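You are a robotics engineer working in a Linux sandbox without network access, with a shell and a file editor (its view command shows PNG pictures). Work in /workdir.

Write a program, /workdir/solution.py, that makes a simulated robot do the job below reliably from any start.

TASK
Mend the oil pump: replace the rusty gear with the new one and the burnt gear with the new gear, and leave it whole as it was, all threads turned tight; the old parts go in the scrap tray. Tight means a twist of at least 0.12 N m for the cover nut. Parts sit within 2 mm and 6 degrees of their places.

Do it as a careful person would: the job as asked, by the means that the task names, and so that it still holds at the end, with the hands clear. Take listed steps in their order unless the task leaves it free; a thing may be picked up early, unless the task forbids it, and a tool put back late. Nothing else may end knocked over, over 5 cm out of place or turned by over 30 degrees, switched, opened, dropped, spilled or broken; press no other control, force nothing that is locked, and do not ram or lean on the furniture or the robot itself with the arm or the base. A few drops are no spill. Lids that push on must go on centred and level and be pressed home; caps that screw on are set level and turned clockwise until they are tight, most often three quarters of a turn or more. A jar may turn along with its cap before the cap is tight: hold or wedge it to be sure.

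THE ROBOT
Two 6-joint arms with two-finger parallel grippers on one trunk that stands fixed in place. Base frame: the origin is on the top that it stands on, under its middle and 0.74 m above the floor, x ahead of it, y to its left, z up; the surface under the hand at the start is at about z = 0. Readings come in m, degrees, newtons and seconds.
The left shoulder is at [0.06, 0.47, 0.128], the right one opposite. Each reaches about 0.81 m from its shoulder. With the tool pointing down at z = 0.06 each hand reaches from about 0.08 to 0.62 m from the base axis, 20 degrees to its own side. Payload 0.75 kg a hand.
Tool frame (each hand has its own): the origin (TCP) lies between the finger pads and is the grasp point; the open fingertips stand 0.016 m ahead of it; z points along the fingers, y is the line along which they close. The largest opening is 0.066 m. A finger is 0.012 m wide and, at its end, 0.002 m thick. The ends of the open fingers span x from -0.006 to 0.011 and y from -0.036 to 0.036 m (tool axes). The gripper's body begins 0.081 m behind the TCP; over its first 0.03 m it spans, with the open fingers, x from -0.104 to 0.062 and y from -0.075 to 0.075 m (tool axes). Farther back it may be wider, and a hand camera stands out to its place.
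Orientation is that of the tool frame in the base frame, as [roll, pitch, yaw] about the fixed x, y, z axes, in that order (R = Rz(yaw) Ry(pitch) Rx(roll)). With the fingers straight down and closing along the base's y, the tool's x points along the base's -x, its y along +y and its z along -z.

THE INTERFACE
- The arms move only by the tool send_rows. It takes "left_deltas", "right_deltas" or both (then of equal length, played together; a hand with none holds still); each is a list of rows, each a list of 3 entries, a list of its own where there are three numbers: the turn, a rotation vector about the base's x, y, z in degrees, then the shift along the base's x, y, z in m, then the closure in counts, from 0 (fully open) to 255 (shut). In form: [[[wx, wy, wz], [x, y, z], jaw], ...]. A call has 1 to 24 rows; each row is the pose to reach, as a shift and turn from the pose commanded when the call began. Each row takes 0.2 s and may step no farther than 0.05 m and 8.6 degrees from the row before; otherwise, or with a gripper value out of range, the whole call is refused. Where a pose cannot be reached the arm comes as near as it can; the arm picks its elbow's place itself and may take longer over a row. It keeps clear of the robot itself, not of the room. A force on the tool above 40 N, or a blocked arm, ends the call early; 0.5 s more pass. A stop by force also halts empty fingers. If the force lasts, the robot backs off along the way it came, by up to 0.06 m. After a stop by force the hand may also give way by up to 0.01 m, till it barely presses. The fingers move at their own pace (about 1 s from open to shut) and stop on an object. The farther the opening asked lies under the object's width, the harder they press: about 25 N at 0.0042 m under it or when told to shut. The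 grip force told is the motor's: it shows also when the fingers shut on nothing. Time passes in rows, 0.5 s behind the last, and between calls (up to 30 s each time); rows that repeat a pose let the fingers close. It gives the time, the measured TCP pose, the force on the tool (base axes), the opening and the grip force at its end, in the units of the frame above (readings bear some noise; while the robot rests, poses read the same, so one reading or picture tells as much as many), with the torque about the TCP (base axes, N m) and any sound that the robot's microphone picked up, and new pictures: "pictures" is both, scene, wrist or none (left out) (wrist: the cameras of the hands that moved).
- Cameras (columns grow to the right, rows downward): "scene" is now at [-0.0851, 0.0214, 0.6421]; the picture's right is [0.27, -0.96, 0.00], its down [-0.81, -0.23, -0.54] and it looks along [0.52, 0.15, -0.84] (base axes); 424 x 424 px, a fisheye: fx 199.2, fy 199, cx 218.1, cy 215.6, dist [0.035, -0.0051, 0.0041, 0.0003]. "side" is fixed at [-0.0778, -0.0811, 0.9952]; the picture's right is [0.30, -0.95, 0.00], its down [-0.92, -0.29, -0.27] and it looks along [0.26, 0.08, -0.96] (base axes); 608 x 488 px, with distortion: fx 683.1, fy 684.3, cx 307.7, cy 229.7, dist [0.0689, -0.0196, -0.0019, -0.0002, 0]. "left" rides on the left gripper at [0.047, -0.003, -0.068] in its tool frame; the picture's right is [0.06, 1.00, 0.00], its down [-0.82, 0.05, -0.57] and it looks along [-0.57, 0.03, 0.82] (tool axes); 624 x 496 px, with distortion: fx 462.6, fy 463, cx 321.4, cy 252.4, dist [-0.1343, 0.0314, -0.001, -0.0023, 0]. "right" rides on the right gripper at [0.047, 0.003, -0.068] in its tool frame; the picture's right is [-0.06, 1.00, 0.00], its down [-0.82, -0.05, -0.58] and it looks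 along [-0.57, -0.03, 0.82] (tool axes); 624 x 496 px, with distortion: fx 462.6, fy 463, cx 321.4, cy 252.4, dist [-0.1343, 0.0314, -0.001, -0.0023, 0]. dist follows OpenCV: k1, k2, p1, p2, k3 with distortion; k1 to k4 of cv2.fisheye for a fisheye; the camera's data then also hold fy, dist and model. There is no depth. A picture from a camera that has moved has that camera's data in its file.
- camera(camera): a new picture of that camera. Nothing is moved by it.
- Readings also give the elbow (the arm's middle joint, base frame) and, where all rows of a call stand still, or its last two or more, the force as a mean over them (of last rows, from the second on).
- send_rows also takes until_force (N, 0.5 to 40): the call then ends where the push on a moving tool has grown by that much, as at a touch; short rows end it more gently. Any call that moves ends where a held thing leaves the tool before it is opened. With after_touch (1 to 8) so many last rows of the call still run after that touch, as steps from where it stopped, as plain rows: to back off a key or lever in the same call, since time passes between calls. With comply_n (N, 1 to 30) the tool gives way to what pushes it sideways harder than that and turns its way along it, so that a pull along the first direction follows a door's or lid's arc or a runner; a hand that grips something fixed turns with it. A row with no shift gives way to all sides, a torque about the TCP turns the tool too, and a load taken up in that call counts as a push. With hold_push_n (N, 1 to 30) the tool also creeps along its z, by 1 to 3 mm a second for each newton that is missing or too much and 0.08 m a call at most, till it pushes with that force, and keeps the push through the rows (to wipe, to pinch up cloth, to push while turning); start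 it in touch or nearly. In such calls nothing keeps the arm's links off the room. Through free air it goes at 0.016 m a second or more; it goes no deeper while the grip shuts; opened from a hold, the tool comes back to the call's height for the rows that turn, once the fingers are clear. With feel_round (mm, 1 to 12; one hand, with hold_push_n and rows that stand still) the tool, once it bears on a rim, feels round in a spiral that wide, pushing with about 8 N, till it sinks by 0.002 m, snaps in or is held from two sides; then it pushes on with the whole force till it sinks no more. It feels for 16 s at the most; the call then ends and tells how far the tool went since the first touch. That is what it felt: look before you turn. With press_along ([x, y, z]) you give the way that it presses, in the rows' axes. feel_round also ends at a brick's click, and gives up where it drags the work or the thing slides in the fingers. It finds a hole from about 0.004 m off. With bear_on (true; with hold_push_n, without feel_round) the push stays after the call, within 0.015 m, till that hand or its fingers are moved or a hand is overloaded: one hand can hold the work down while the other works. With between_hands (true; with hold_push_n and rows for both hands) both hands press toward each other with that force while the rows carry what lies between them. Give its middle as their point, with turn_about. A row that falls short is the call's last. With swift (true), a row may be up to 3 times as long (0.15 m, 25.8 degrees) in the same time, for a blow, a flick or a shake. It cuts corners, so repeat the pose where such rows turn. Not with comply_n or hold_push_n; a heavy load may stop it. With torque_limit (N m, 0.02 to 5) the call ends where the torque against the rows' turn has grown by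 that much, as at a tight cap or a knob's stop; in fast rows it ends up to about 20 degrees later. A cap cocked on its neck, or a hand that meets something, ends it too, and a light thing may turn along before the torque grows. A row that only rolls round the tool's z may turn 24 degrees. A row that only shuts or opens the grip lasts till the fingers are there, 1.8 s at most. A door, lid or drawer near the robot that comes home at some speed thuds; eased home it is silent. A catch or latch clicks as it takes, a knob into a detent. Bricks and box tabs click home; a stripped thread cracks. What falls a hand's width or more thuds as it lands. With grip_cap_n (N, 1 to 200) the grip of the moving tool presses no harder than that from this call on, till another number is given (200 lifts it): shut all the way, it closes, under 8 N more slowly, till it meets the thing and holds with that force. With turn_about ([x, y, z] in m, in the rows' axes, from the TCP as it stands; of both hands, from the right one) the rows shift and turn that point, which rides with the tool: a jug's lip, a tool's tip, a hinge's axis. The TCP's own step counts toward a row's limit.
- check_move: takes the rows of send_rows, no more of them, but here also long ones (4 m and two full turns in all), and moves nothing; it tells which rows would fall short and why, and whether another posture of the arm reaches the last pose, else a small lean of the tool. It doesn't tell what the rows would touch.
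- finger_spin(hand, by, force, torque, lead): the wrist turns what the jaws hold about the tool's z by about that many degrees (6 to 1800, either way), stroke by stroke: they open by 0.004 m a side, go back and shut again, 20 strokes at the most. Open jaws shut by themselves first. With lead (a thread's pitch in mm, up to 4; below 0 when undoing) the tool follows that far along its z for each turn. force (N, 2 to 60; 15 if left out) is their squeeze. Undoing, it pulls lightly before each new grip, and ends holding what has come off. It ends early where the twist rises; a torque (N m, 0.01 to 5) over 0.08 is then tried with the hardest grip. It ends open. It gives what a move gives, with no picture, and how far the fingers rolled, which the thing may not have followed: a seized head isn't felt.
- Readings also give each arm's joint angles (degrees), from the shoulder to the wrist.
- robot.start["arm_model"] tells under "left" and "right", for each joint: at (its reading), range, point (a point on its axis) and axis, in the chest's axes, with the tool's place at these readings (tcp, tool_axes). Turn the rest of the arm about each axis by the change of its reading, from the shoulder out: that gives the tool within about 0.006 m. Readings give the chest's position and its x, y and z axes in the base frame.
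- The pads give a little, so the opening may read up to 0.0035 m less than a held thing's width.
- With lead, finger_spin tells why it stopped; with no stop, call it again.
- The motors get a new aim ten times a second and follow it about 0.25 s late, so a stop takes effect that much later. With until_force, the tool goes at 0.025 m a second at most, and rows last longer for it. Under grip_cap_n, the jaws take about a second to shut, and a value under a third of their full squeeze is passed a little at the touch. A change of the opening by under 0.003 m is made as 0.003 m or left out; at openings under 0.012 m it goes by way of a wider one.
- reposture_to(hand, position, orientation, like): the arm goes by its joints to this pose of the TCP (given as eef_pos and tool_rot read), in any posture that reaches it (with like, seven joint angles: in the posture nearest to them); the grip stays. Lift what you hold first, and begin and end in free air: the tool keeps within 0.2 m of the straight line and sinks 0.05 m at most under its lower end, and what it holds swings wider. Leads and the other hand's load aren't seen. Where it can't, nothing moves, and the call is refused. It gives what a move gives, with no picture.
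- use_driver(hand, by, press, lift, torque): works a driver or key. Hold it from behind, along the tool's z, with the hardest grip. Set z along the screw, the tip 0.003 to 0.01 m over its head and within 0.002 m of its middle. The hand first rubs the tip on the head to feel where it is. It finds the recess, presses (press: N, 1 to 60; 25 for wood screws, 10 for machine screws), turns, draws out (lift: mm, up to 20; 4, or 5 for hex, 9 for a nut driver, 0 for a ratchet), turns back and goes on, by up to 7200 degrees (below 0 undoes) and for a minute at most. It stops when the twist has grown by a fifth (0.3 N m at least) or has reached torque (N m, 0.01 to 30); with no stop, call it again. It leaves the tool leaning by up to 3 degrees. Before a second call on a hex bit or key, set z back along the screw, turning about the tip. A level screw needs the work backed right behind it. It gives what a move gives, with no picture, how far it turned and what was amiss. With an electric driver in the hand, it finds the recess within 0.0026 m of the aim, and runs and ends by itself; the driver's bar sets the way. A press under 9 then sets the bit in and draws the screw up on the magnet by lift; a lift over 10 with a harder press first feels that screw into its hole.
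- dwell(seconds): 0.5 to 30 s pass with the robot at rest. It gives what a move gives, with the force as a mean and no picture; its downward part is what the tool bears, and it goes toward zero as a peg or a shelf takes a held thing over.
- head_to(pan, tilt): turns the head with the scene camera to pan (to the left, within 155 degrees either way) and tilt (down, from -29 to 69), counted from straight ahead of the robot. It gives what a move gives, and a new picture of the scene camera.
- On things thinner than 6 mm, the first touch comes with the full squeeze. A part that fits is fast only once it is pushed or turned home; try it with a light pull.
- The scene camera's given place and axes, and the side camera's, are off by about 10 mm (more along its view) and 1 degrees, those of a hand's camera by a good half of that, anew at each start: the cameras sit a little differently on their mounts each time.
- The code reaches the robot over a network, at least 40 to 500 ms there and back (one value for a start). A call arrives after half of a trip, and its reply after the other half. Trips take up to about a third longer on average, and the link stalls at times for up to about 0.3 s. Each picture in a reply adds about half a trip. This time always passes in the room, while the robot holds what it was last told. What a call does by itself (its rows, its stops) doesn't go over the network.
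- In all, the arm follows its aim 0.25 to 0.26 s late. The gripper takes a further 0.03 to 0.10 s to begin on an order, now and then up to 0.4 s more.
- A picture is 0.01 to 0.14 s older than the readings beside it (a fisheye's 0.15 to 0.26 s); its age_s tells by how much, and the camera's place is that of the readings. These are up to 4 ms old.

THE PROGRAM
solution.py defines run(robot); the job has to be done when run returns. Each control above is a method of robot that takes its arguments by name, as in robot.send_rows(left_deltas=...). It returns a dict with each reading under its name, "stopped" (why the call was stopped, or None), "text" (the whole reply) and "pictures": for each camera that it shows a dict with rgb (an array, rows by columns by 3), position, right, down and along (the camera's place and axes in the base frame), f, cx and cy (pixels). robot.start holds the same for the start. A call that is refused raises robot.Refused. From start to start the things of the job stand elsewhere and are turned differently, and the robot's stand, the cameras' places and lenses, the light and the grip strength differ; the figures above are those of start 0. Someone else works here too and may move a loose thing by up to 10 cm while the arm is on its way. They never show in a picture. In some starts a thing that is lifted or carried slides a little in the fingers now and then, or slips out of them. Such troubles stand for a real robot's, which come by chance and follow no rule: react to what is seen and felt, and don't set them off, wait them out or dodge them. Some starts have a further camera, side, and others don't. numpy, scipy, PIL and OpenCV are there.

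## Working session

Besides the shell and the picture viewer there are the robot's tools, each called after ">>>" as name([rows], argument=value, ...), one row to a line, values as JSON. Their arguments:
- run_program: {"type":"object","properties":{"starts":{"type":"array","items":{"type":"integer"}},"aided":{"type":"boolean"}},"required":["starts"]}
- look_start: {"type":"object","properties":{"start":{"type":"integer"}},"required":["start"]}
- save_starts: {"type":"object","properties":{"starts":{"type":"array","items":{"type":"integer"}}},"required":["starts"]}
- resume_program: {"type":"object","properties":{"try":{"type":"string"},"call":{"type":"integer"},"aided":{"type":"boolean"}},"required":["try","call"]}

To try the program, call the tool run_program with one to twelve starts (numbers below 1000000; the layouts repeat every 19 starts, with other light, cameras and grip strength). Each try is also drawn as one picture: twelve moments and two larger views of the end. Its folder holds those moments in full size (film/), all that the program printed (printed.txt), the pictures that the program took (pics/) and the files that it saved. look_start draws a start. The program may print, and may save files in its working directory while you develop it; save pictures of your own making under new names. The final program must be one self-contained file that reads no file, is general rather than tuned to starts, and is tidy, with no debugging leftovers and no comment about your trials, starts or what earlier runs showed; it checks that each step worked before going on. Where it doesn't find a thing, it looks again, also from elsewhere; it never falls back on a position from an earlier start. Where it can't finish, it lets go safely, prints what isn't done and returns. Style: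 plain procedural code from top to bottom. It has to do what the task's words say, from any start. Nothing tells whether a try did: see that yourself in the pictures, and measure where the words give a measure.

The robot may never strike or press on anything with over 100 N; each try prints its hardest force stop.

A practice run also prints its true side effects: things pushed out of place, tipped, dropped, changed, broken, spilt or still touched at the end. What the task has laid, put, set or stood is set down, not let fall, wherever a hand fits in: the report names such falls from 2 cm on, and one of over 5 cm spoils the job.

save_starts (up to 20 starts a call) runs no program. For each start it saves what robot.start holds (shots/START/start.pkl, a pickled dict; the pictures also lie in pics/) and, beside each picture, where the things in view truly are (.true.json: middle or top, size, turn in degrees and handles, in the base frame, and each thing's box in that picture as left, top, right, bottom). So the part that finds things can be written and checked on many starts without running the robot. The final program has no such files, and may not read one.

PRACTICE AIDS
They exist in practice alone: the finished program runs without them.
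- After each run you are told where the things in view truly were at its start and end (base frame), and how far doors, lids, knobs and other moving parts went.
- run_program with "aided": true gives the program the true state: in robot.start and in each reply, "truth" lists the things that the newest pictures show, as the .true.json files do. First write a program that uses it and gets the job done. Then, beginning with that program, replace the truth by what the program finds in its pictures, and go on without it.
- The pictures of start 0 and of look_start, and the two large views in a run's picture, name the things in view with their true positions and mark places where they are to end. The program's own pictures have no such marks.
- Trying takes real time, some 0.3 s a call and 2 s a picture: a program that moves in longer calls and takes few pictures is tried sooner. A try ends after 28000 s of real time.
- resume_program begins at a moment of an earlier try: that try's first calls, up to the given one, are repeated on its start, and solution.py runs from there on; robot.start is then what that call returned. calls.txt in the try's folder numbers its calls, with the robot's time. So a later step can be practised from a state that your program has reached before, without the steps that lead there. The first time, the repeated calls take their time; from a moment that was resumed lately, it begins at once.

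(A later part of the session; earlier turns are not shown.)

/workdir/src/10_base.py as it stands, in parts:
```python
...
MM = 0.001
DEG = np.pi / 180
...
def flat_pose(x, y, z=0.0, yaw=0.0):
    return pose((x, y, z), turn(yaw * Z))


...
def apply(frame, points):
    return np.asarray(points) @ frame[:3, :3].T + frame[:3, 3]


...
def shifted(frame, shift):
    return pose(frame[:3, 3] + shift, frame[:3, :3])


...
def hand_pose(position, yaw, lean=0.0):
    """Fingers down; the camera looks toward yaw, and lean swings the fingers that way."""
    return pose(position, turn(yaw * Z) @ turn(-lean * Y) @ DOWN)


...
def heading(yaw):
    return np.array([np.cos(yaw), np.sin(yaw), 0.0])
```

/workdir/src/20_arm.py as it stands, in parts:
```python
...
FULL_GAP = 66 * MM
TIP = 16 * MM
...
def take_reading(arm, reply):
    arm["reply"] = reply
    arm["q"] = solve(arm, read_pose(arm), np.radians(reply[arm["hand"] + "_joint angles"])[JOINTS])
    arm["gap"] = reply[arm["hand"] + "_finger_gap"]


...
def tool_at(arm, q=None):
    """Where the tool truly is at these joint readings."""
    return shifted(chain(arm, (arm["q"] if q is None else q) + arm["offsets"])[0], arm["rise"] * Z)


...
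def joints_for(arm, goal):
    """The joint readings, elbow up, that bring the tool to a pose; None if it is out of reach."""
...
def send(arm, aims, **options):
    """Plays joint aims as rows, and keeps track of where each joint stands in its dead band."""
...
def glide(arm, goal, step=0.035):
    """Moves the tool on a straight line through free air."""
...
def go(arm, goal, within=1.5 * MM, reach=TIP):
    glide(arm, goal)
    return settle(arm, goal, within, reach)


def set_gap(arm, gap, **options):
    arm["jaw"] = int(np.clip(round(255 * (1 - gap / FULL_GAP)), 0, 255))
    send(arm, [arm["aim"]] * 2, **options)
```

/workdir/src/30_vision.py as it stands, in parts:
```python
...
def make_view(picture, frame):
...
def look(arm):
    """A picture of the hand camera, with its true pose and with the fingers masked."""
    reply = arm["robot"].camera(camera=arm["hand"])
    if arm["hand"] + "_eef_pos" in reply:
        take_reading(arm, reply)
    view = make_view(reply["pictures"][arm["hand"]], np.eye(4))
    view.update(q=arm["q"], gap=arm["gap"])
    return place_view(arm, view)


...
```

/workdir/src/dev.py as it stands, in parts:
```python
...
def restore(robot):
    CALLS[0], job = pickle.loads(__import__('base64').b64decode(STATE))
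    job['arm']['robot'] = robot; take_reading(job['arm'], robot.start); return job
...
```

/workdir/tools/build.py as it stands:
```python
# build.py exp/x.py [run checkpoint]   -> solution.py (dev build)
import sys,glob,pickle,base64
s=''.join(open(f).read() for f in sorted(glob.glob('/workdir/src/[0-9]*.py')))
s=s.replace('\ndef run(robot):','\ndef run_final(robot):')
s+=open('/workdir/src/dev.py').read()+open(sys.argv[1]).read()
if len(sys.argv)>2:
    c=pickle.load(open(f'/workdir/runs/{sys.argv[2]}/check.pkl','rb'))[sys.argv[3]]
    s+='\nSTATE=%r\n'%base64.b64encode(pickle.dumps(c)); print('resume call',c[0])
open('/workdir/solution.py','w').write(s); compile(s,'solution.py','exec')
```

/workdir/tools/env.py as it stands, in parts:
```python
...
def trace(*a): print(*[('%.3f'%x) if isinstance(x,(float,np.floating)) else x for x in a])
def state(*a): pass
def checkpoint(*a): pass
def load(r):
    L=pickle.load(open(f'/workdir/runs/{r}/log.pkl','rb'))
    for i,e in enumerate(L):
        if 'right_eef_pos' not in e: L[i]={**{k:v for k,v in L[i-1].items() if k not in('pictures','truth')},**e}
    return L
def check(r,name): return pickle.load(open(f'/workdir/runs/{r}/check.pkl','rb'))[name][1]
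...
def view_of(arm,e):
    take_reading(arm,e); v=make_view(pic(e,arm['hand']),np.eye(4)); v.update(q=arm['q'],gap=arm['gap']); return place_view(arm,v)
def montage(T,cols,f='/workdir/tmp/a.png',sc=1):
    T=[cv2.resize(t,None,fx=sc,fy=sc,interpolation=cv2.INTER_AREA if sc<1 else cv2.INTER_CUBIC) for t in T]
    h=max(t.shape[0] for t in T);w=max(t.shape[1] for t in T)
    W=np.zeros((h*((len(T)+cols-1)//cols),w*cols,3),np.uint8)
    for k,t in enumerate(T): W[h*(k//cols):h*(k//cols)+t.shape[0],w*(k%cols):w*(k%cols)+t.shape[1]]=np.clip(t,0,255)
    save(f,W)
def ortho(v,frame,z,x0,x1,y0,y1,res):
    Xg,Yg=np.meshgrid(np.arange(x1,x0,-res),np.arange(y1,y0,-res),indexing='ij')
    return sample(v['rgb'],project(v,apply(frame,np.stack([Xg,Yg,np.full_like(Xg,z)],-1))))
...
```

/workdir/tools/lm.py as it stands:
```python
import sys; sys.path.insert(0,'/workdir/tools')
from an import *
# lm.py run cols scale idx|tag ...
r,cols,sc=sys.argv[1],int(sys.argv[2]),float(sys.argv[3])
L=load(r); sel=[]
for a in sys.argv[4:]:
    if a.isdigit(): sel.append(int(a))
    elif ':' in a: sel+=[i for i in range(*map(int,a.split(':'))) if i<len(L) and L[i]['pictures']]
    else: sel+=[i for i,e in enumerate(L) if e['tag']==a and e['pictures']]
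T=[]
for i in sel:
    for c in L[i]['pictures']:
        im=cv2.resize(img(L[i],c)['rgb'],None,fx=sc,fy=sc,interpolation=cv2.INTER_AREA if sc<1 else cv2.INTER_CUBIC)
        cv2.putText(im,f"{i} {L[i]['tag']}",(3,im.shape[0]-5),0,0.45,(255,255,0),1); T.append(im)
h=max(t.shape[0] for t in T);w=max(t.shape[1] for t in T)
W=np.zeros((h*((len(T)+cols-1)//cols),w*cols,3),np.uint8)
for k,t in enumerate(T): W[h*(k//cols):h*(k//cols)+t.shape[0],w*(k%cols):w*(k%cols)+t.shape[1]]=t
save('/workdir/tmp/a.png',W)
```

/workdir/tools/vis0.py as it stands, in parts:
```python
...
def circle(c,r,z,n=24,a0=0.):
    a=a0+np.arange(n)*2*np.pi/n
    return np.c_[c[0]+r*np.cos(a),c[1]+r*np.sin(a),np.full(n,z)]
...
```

View /workdir/tmp/a.png

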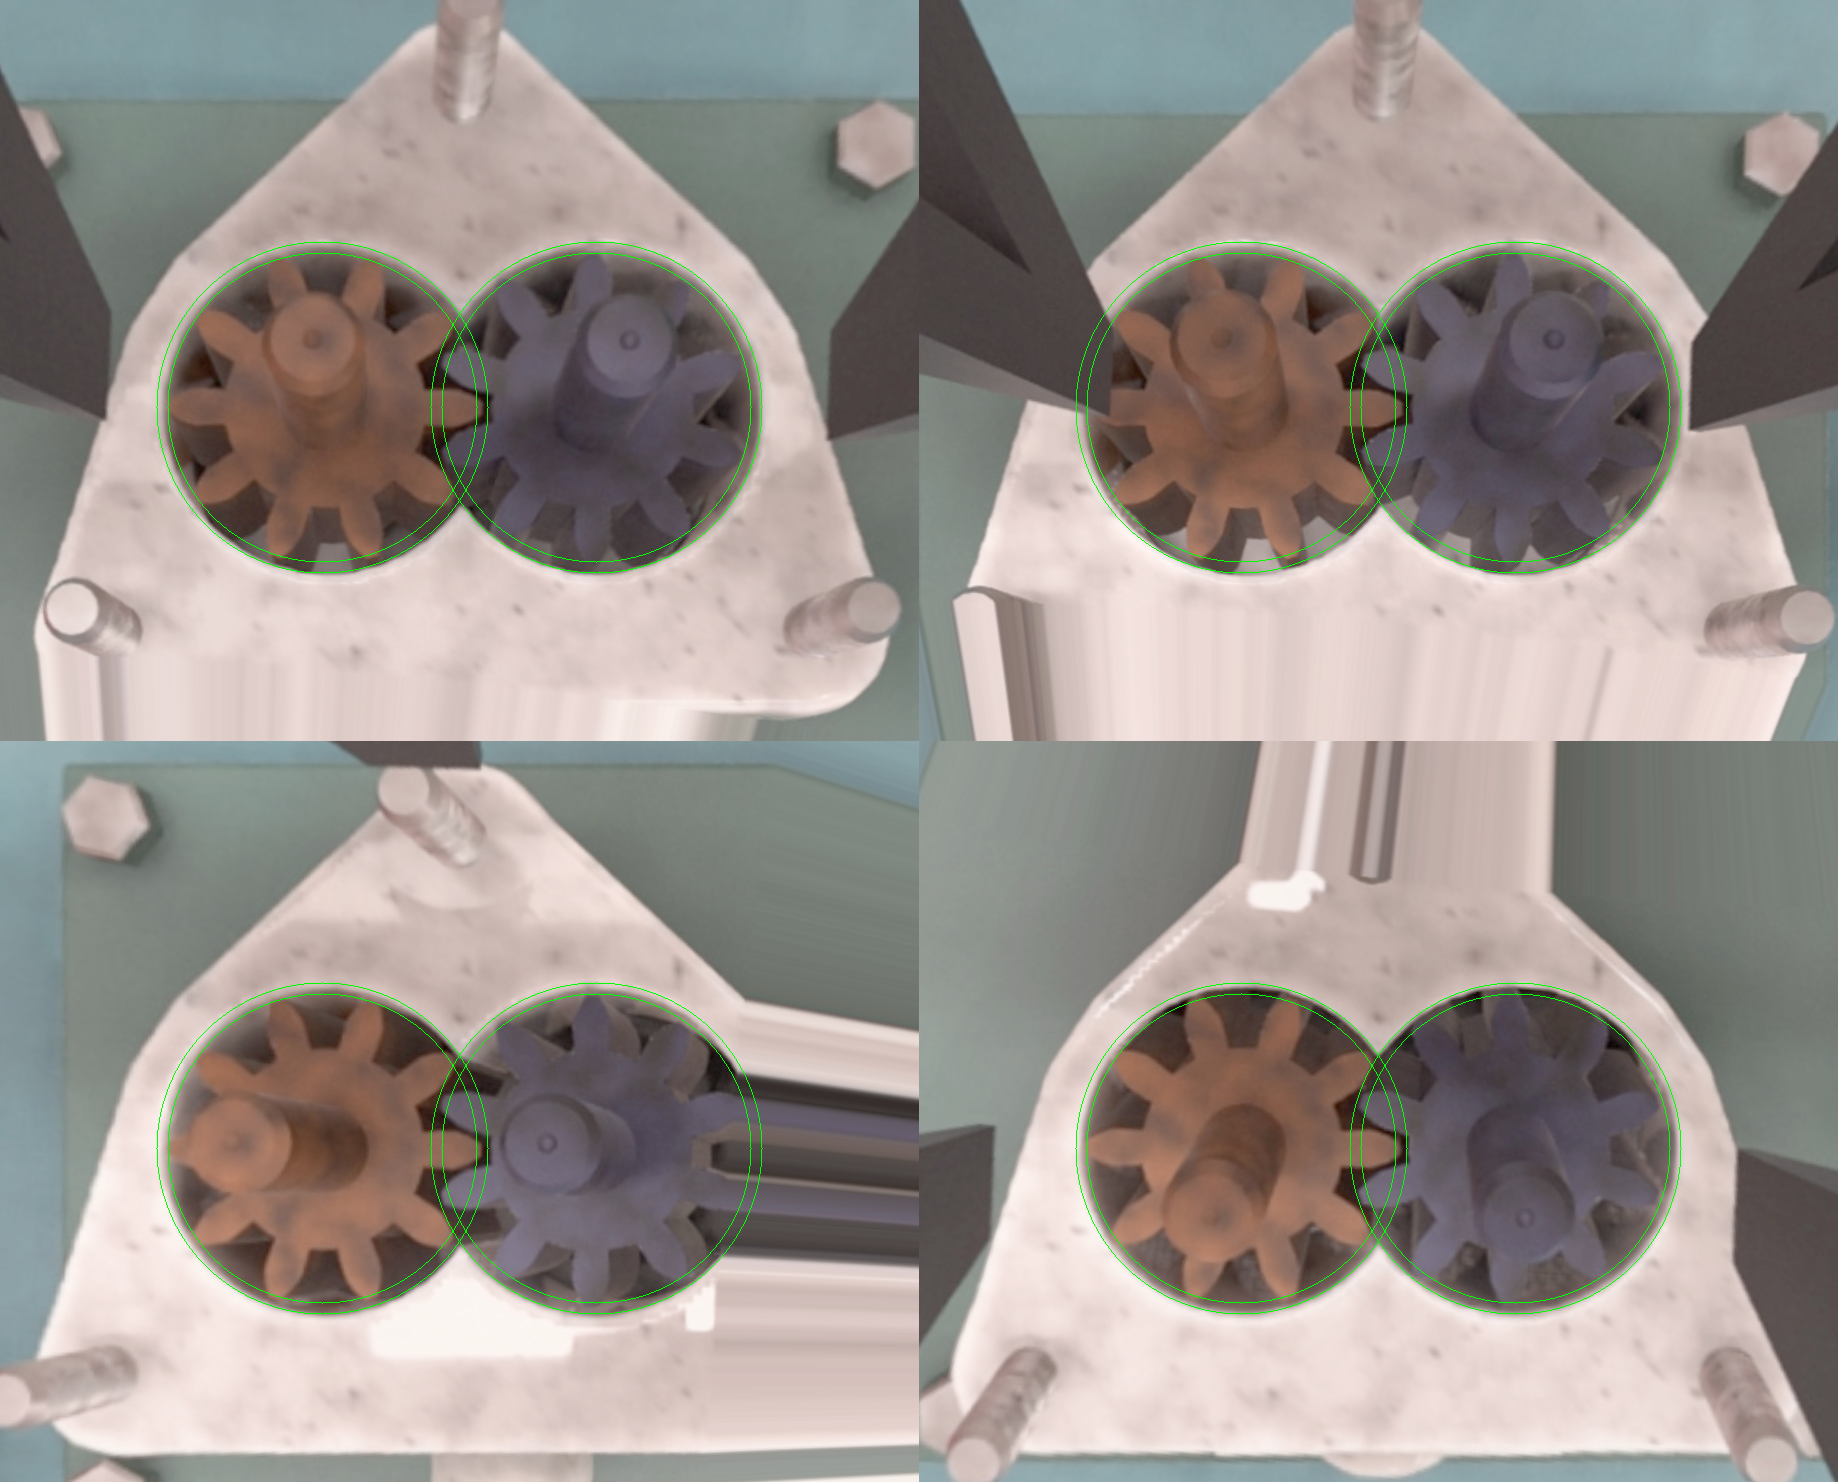

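```bash
cd /workdir
python - <<'EOF'
s=open('/workdir/src/30_vision.py').read()
s=s.replace('''    reply = arm["robot"].camera(camera=arm["hand"])
    if arm["hand"] + "_eef_pos" in reply:
        take_reading(arm, reply)
    view = make_view(reply["pictures"][arm["hand"]], np.eye(4))
''','''    send(arm, [arm["aim"]], pictures="wrist")
    view = make_view(arm["reply"]["pictures"][arm["hand"]], np.eye(4))
''')
open('/workdir/src/30_vision.py','w').write(s)
EOF
cat > exp/e4.py <<'EOF'
def tr(arm,name):
    return [(t['centre'],t['yaw'],t['tilt']) for t in arm['reply'].get('truth',[]) if name in t['name'] and 'centre' in t]
def tip_pose(p,z,yaw=0,dx=0): return hand_pose(np.array((p[0],p[1],z+TIP))+dx*heading(yaw),yaw)
def main(robot):
    job=restore(robot); arm=job['arm']; pump=job['pump']; c=pump[:3,3]
    for k,(y,p) in enumerate(((0.0182,(0.17,0.21)),(-0.0182,(0.19,0.16)))):
        s=apply(pump,[0,y,0]); Y9=90*DEG
        set_gap(arm,26*MM)
        glide(arm,tip_pose(s,0.11,Y9,0.0025)); go(arm,tip_pose(s,0.074,Y9,0.0025),0.8*MM); go(arm,tip_pose(s,0.052,Y9,0.0025),0.8*MM); look(arm)
        set_gap(arm,0); state(arm,'grip'); look(arm)
        for z in (0.058,0.066,0.074,0.082,0.09):
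            glide(arm,tip_pose(s,z,Y9,0.0025)); state(arm,'lift')
        glide(arm,tip_pose(s,0.125,Y9,0.0025)); look(arm); trace(tr(arm,'t gear'),tr(arm,'y gear'))
        yaw=np.arctan2(p[1]+0.47,p[0]-0.06)
        glide(arm,hand_pose((p[0],p[1],0.13),yaw,39*DEG)); look(arm); trace(tr(arm,'t gear'),tr(arm,'y gear'))
        for z in (0.07,0.055,0.05,0.047,0.044,0.041):
            glide(arm,hand_pose((p[0],p[1],z),yaw,39*DEG)); look(arm); state(arm,'lower %.3f'%z); trace(tr(arm,'t gear'),tr(arm,'y gear'))
        set_gap(arm,30*MM); look(arm); trace(tr(arm,'t gear'),tr(arm,'y gear'))
        glide(arm,shifted(tool_at(arm),-0.03*tool_at(arm)[:3,2]+0.02*Z)); glide(arm,hand_pose((p[0],p[1],0.13),yaw,39*DEG)); look(arm); trace(tr(arm,'t gear'),tr(arm,'y gear'))
    set_gap(arm,FULL_GAP)
    for yaw, back, height, lean in ((0,10,110,0),(0,0,90,0),(90,10,110,0),(0,0,100,-25),(90,-10,100,-25),(-60,20,110,0)):
        g=hand_pose(c - back * MM * heading(yaw * DEG) + height * MM * Z, yaw * DEG, lean * DEG)
        if joints_for(arm,g) is None: continue
        glide(arm,g); look(arm)
    for c in (np.array((0.374,-0.214,0)),np.array((0.14,-0.26,0)),np.array((0.16,-0.14,0))):
      for yaw, back, height, lean in ((0,20,150,0),(0,0,85,0),(60,0,85,0),(120,0,85,0),(60,0,85,25),(0,0,85,-25)):
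        g=hand_pose(c - back * MM * heading(yaw * DEG) + height * MM * Z, yaw * DEG, lean * DEG)
        if joints_for(arm,g) is None: continue
        glide(arm,g); look(arm)
    checkpoint('empty',job)
EOF
python tools/build.py exp/e4.py 010_start2 open
```

```text
resume call 656
```

>>> resume_program(try="010_start2", call=656, aided=true)

```text
start 2: the program ran to its end; ended at 905 s after 133 calls; force stops 0; side effects: none; picture: runs/011_start2/film.png
truly, at the start (base frame, m): new gear middle [0.267, -0.372, 0.026], turned -173.0 degrees; new gear middle [0.379, -0.22, 0.026], turned -47.0 degrees; pump cover middle [0.236, -0.02, 0.061], turned -90.0 degrees; cover nut middle [0.2, 0.027, 0.063], turned -90.0 degrees; cover nut middle [0.2, -0.067, 0.063], turned -90.0 degrees; cover nut middle [0.272, -0.02, 0.063], turned -90.0 degrees; scrap tray top [0.193, 0.185, 0.004], turned -69.0 degrees; leaflet middle [0.483, 0.081, 0.133], turned -91.0 degrees; scrap tray middle [0.193, 0.185, 0.014], turned -69.0 degrees; gear rack middle [0.295, -0.24, 0.01], turned -90.0 degrees; spanner middle [0.5, -0.42, 0.004], turned -30.0 degrees
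truly, at the end (base frame, m): new gear middle [0.267, -0.372, 0.026], turned -173.0 degrees; new gear middle [0.379, -0.22, 0.026], turned -47.0 degrees; pump cover middle [0.149, -0.267, 0.013], turned -91.0 degrees; cover nut middle [0.205, -0.149, 0.007], turned 148.0 degrees; cover nut middle [0.165, -0.147, 0.007], turned -92.0 degrees; cover nut middle [0.125, -0.148, 0.007], turned 28.0 degrees; rusty gear middle [0.185, 0.219, 0.027], turned -90.0 degrees; burnt gear middle [0.208, 0.167, 0.027], turned -80.0 degrees; scrap tray top [0.193, 0.185, 0.004], turned -69.0 degrees; gear rack middle [0.295, -0.24, 0.01], turned -90.0 degrees; scrap tray middle [0.193, 0.185, 0.014], turned -69.0 degrees; leaflet middle [0.483, 0.081, 0.133], turned -91.0 degrees; spanner middle [0.5, -0.42, 0.004], turned -30.0 degrees
z -0.010 None
[693|37] [] [([0.189, 0.216, 0.028], -98.0, 40)]
[695|39] lower 0.041 tip [171.95 221.34  35.53] yaw 81.0 tilt 39.6 gap 11.2 28.900 F [-0.8, -4.6, 5.1] Mz 0.030 None
[695|39] [] [([0.189, 0.216, 0.028], -99.0, 40)]
[697|41] [] [([0.189, 0.218, 0.027], -98.0, 37)]
[700|44] [] []
[712|56] grip tip [221.18 -27.74  48.96] yaw 90.0 tilt 0.8 gap 10.9 28.900 F [-1.5, -4.6, 0.4] Mz 0.030 None
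[714|58] lift tip [221.69 -27.53  50.25] yaw 90.0 tilt 0.9 gap 10.9 29.500 F [0.3, 0.1, -3.8] Mz 0.000 None
[715|59] lift tip [221.42 -25.94  64.  ] yaw 90.0 tilt 0.3 gap 10.9 28.700 F [0.0, 0.9, -5.9] Mz -0.040 None
[716|60] lift tip [222.03 -26.58  74.35] yaw 90.1 tilt 0.1 gap 10.9 29.000 F [-0.2, 1.1, -5.3] Mz 0.040 None
[717|61] lift tip [222.24 -25.29  82.24] yaw 90.3 tilt 0.1 gap 10.9 28.800 F [0.3, 1.5, -4.8] Mz 0.010 None
[718|62] lift tip [222.37 -24.88  92.21] yaw 90.1 tilt 0.2 gap 10.9 29.400 F [1.0, 1.1, -5.8] Mz 0.050 None
[720|64] [([0.231, -0.035, 0.122], -73.0, 0)] [([0.185, 0.219, 0.027], -90.0, 39)]
[722|66] [([0.208, 0.163, 0.115], -79.0, 39)] [([0.185, 0.219, 0.027], -90.0, 39)]
[724|68] lower 0.070 tip [192.84 173.42  61.6 ] yaw 78.2 tilt 39.7 gap 10.9 29.100 F [0.0, 1.1, 0.5] Mz -0.050 None
[724|68] [([0.208, 0.168, 0.056], -79.0, 40)] [([0.185, 0.219, 0.027], -90.0, 39)]
[726|70] lower 0.055 tip [191.18 170.02  41.61] yaw 78.6 tilt 39.0 gap 10.9 28.700 F [-0.6, 0.2, 1.3] Mz 0.000 None
[726|70] [([0.207, 0.165, 0.036], -79.0, 39)] [([0.185, 0.219, 0.027], -90.0, 39)]
[728|72] lower 0.050 tip [191.55 169.85  36.39] yaw 78.2 tilt 38.9 gap 10.9 28.900 F [-0.1, -0.3, 0.1] Mz 0.040 None
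[728|72] [([0.207, 0.164, 0.03], -79.0, 39)] [([0.185, 0.219, 0.027], -90.0, 39)]
[730|74] lower 0.047 tip [191.77 169.93  34.52] yaw 78.2 tilt 39.0 gap 10.9 28.700 F [0.9, 0.0, 1.0] Mz -0.030 None
[730|74] [([0.208, 0.165, 0.029], -79.0, 39)] [([0.185, 0.219, 0.027], -90.0, 39)]
[732|76] lower 0.044 tip [192.17 169.83  33.35] yaw 78.2 tilt 39.1 gap 10.9 28.900 F [-0.5, -2.8, 3.1] Mz -0.010 None
[732|76] [([0.208, 0.164, 0.027], -79.0, 39)] [([0.185, 0.219, 0.027], -90.0, 39)]
[734|78] lower 0.041 tip [192.77 171.34  33.17] yaw 78.5 tilt 39.7 gap 10.9 28.700 F [-2.2, -3.0, 6.6] Mz 0.040 None
[734|78] [([0.208, 0.166, 0.027], -80.0, 39)] [([0.185, 0.219, 0.027], -90.0, 39)]
[736|80] [([0.208, 0.167, 0.027], -80.0, 39)] [([0.185, 0.219, 0.027], -90.0, 39)]
[739|83] [([0.208, 0.167, 0.027], -80.0, 39)] [([0.185, 0.219, 0.027], -90.0, 39)]
[789|133] CHECKPOINT empty
```

```bash
cd /workdir && cat runs/011_start2/printed.txt | head -20 | cut -c1-200; python tools/lm.py 011_start2 4 0.75 0:22 39:45 84:98
```

```text
[673|17] grip tip [220.61  10.37  49.89] yaw 90.0 tilt 0.1 gap 11.2 28.900 F [1.3, 1.3, 5.1] Mz -0.010 None
[675|19] lift tip [220.23   9.53  50.89] yaw 90.1 tilt 0.5 gap 11.2 29.300 F [0.6, 1.3, -4.4] Mz 0.060 None
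[676|20] lift tip [220.2    9.42  61.99] yaw 90.0 tilt 0.6 gap 11.2 28.900 F [0.7, 2.6, -4.6] Mz 0.010 None
[677|21] lift tip [221.2   10.03  73.44] yaw 90.1 tilt 0.1 gap 11.2 29.200 F [0.3, 1.6, -5.5] Mz -0.010 None
[678|22] lift tip [221.02  10.08  82.71] yaw 89.8 tilt 0.1 gap 11.2 28.800 F [1.1, 0.4, -4.9] Mz 0.020 None
[679|23] lift tip [220.68   9.49  88.89] yaw 89.8 tilt 0.2 gap 11.2 29.400 F [0.5, 1.0, -5.7] Mz 0.060 None
[681|25] [([0.23, -0.038, 0.042], -72.0, 0)] [([0.231, 0.0, 0.123], -90.0, 1)]
[683|27] [] [([0.186, 0.214, 0.114], -99.0, 40)]
[685|29] lower 0.070 tip [170.63 222.1   60.07] yaw 80.6 tilt 39.7 gap 11.2 29.300 F [-0.4, 2.1, 1.0] Mz -0.040 None
[685|29] [] [([0.187, 0.217, 0.052], -99.0, 41)]
[687|31] lower 0.055 tip [172.43 219.75  43.08] yaw 81.0 tilt 39.2 gap 11.2 29.100 F [-0.7, -0.1, 0.0] Mz -0.020 None
[687|31] [] [([0.189, 0.214, 0.035], -99.0, 40)]
[689|33] lower 0.050 tip [173.76 219.6   38.13] yaw 80.4 tilt 39.1 gap 11.2 29.000 F [-0.1, 0.9, 0.5] Mz -0.020 None
[689|33] [] [([0.191, 0.214, 0.031], -99.0, 40)]
[691|35] lower 0.047 tip [172.09 221.17  35.5 ] yaw 80.7 tilt 39.5 gap 11.2 29.100 F [0.1, 2.8, 4.8] Mz -0.030 None
[691|35] [] [([0.189, 0.216, 0.028], -99.0, 40)]
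[693|37] lower 0.044 tip [171.99 221.21  35.48] yaw 81.1 tilt 39.6 gap 11.2 29.400 F [-0.2, 0.8, 4.8] Mz -0.010 None
[693|37] [] [([0.189, 0.216, 0.028], -98.0, 40)]
[695|39] lower 0.041 tip [171.95 221.34  35.53] yaw 81.0 tilt 39.6 gap 11.2 28.900 F [-0.8, -4.6, 5.1] Mz 0.030 None
[695|39] [] [([0.189, 0.216, 0.028], -99.0, 40)]
```

View /workdir/tmp/a.png

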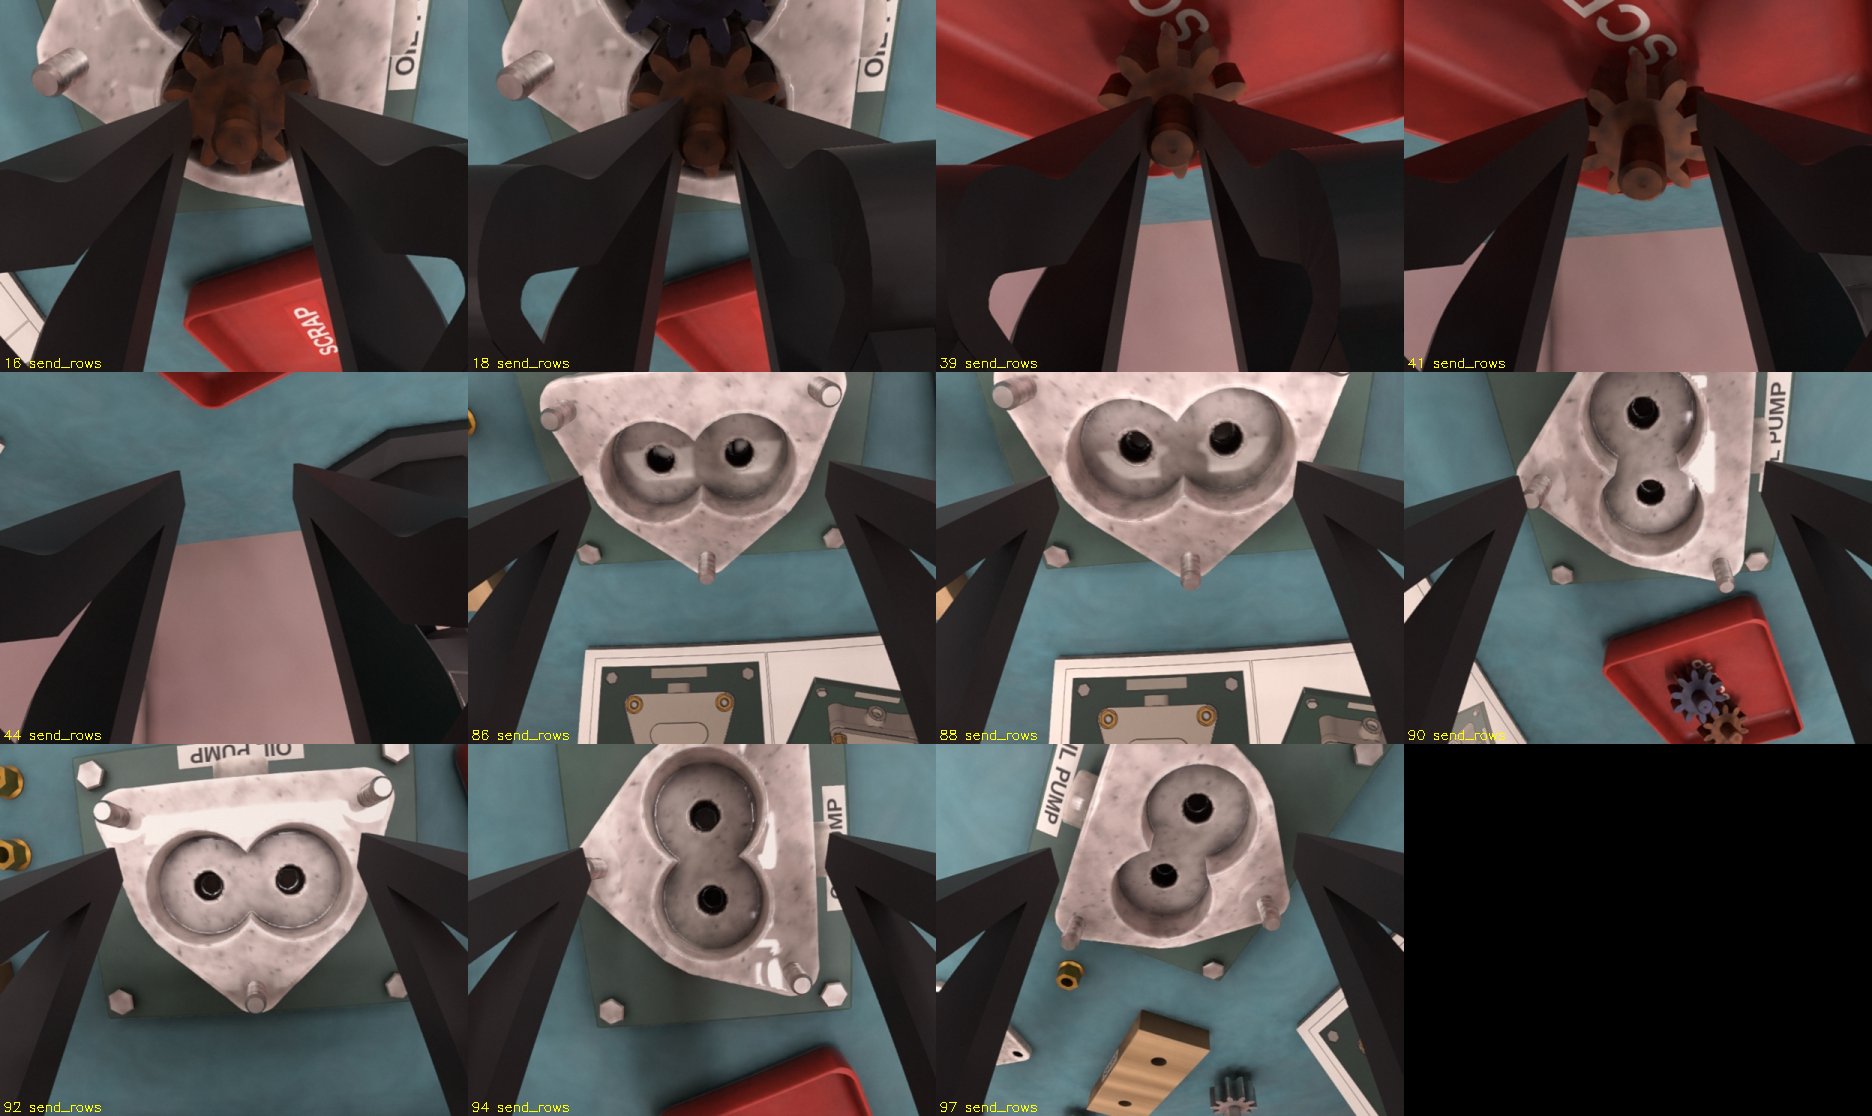

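```bash
cd /workdir && python tools/lm.py 011_start2 5 0.62 98:134
```

```text
(no output)
```

View /workdir/tmp/a.png

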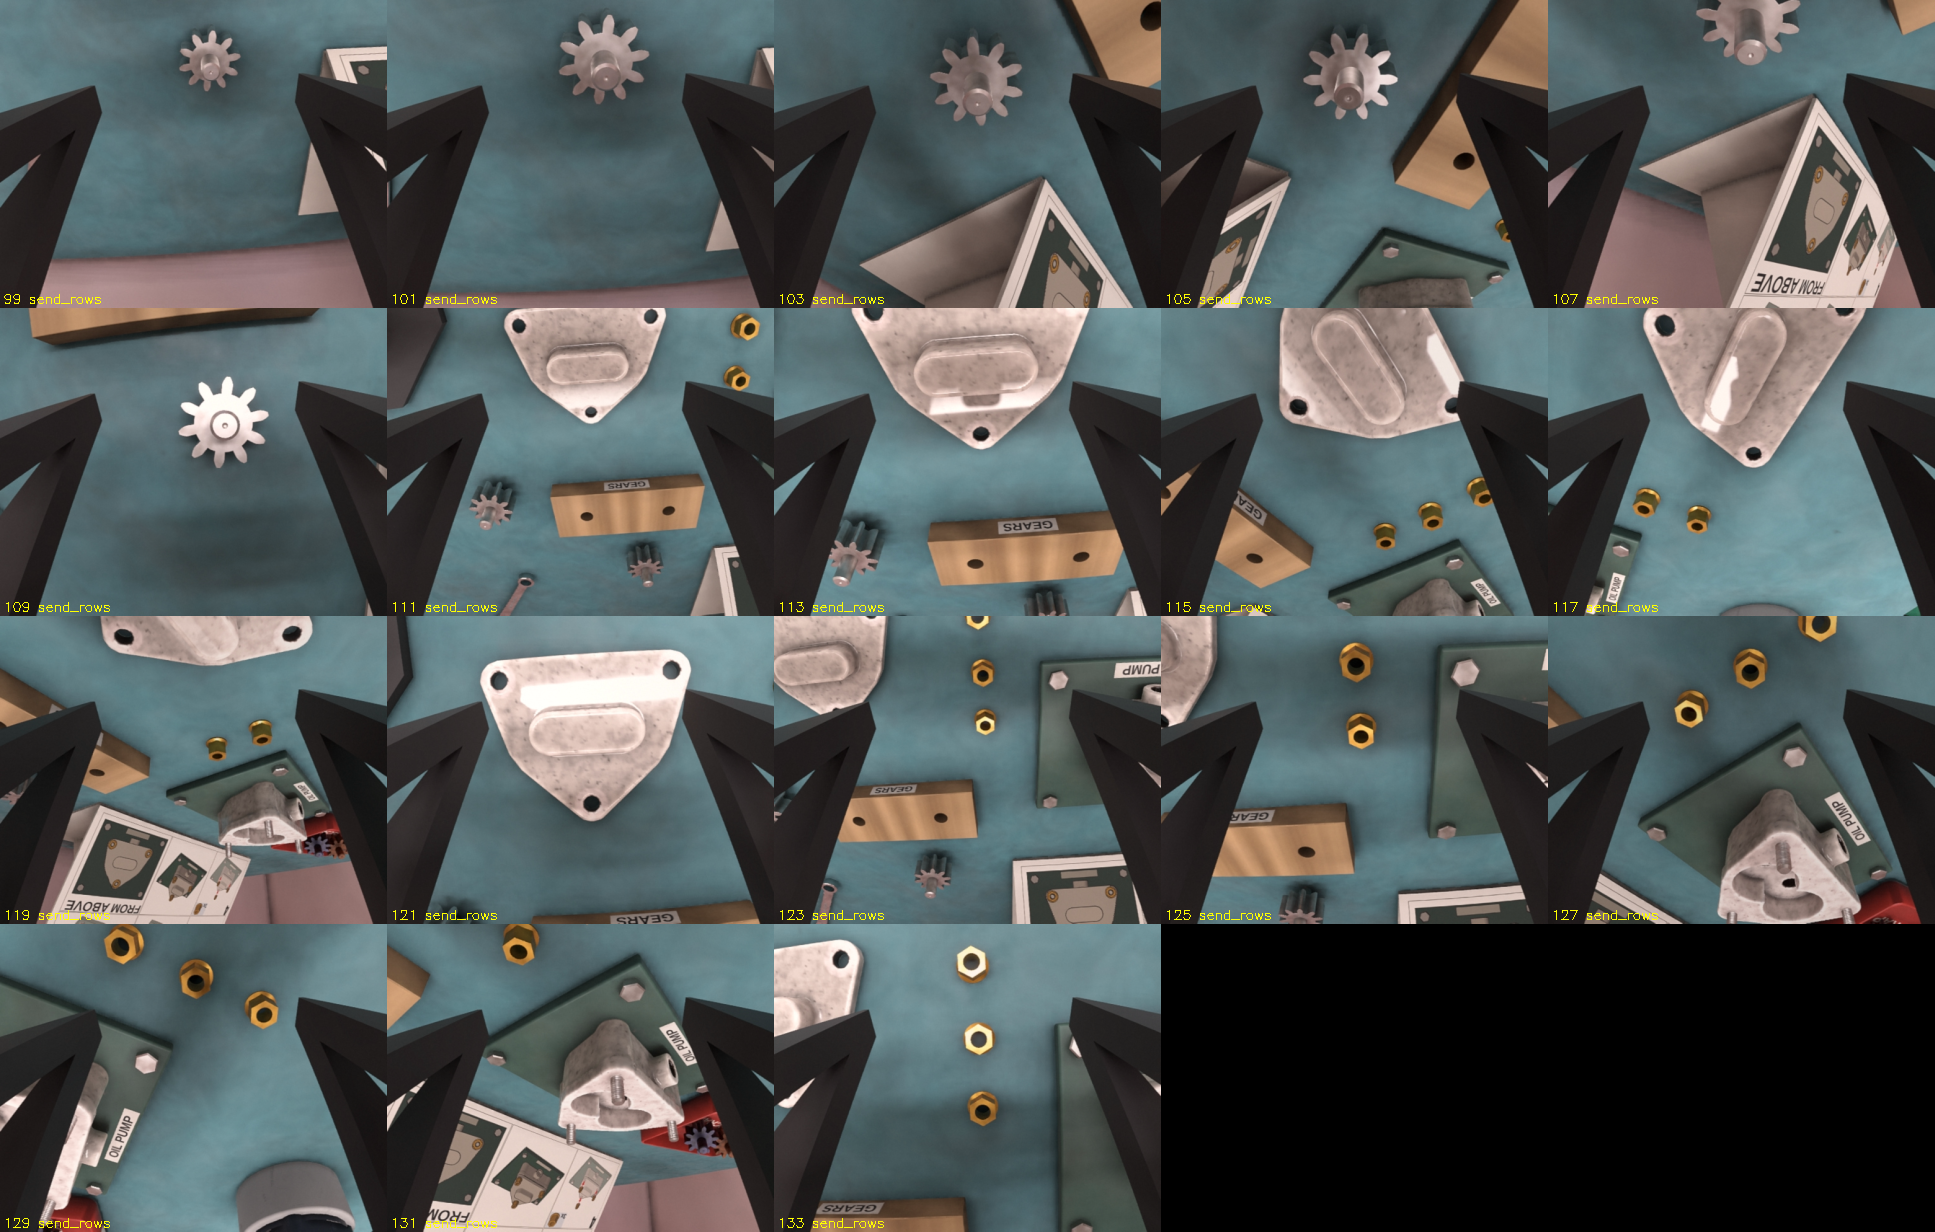

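```bash
cd /workdir && cat > tmp/o2.py <<'EOF'
exec(open('/workdir/tools/env.py').read())
L=load('011_start2'); job=check('011_start2','empty'); arm=job['arm']; pump=job['pump']
T=[]
for z in (0.032,0.052):
  for i in (101,103,105,109):
    v=view_of(arm,L[i]); im=ortho(v,flat_pose(0.376,-0.204),z,-0.028,0.028,-0.028,0.028,0.00012)
    c=int(28/.12)
    for r in (6,13.5,21): cv2.circle(im,(c,c),int(r/.12),(0,255,0),1)
    T.append(im)
for i,z in ((121,0.008),(121,0.025),(111,0.008),(113,0.025)):
    v=view_of(arm,L[i]); im=ortho(v,flat_pose(0.14,-0.26),z,-0.06,0.06,-0.06,0.06,0.12/467);T.append(im)
montage(T,4)
EOF
python tmp/o2.py
```

```text
(no output)
```

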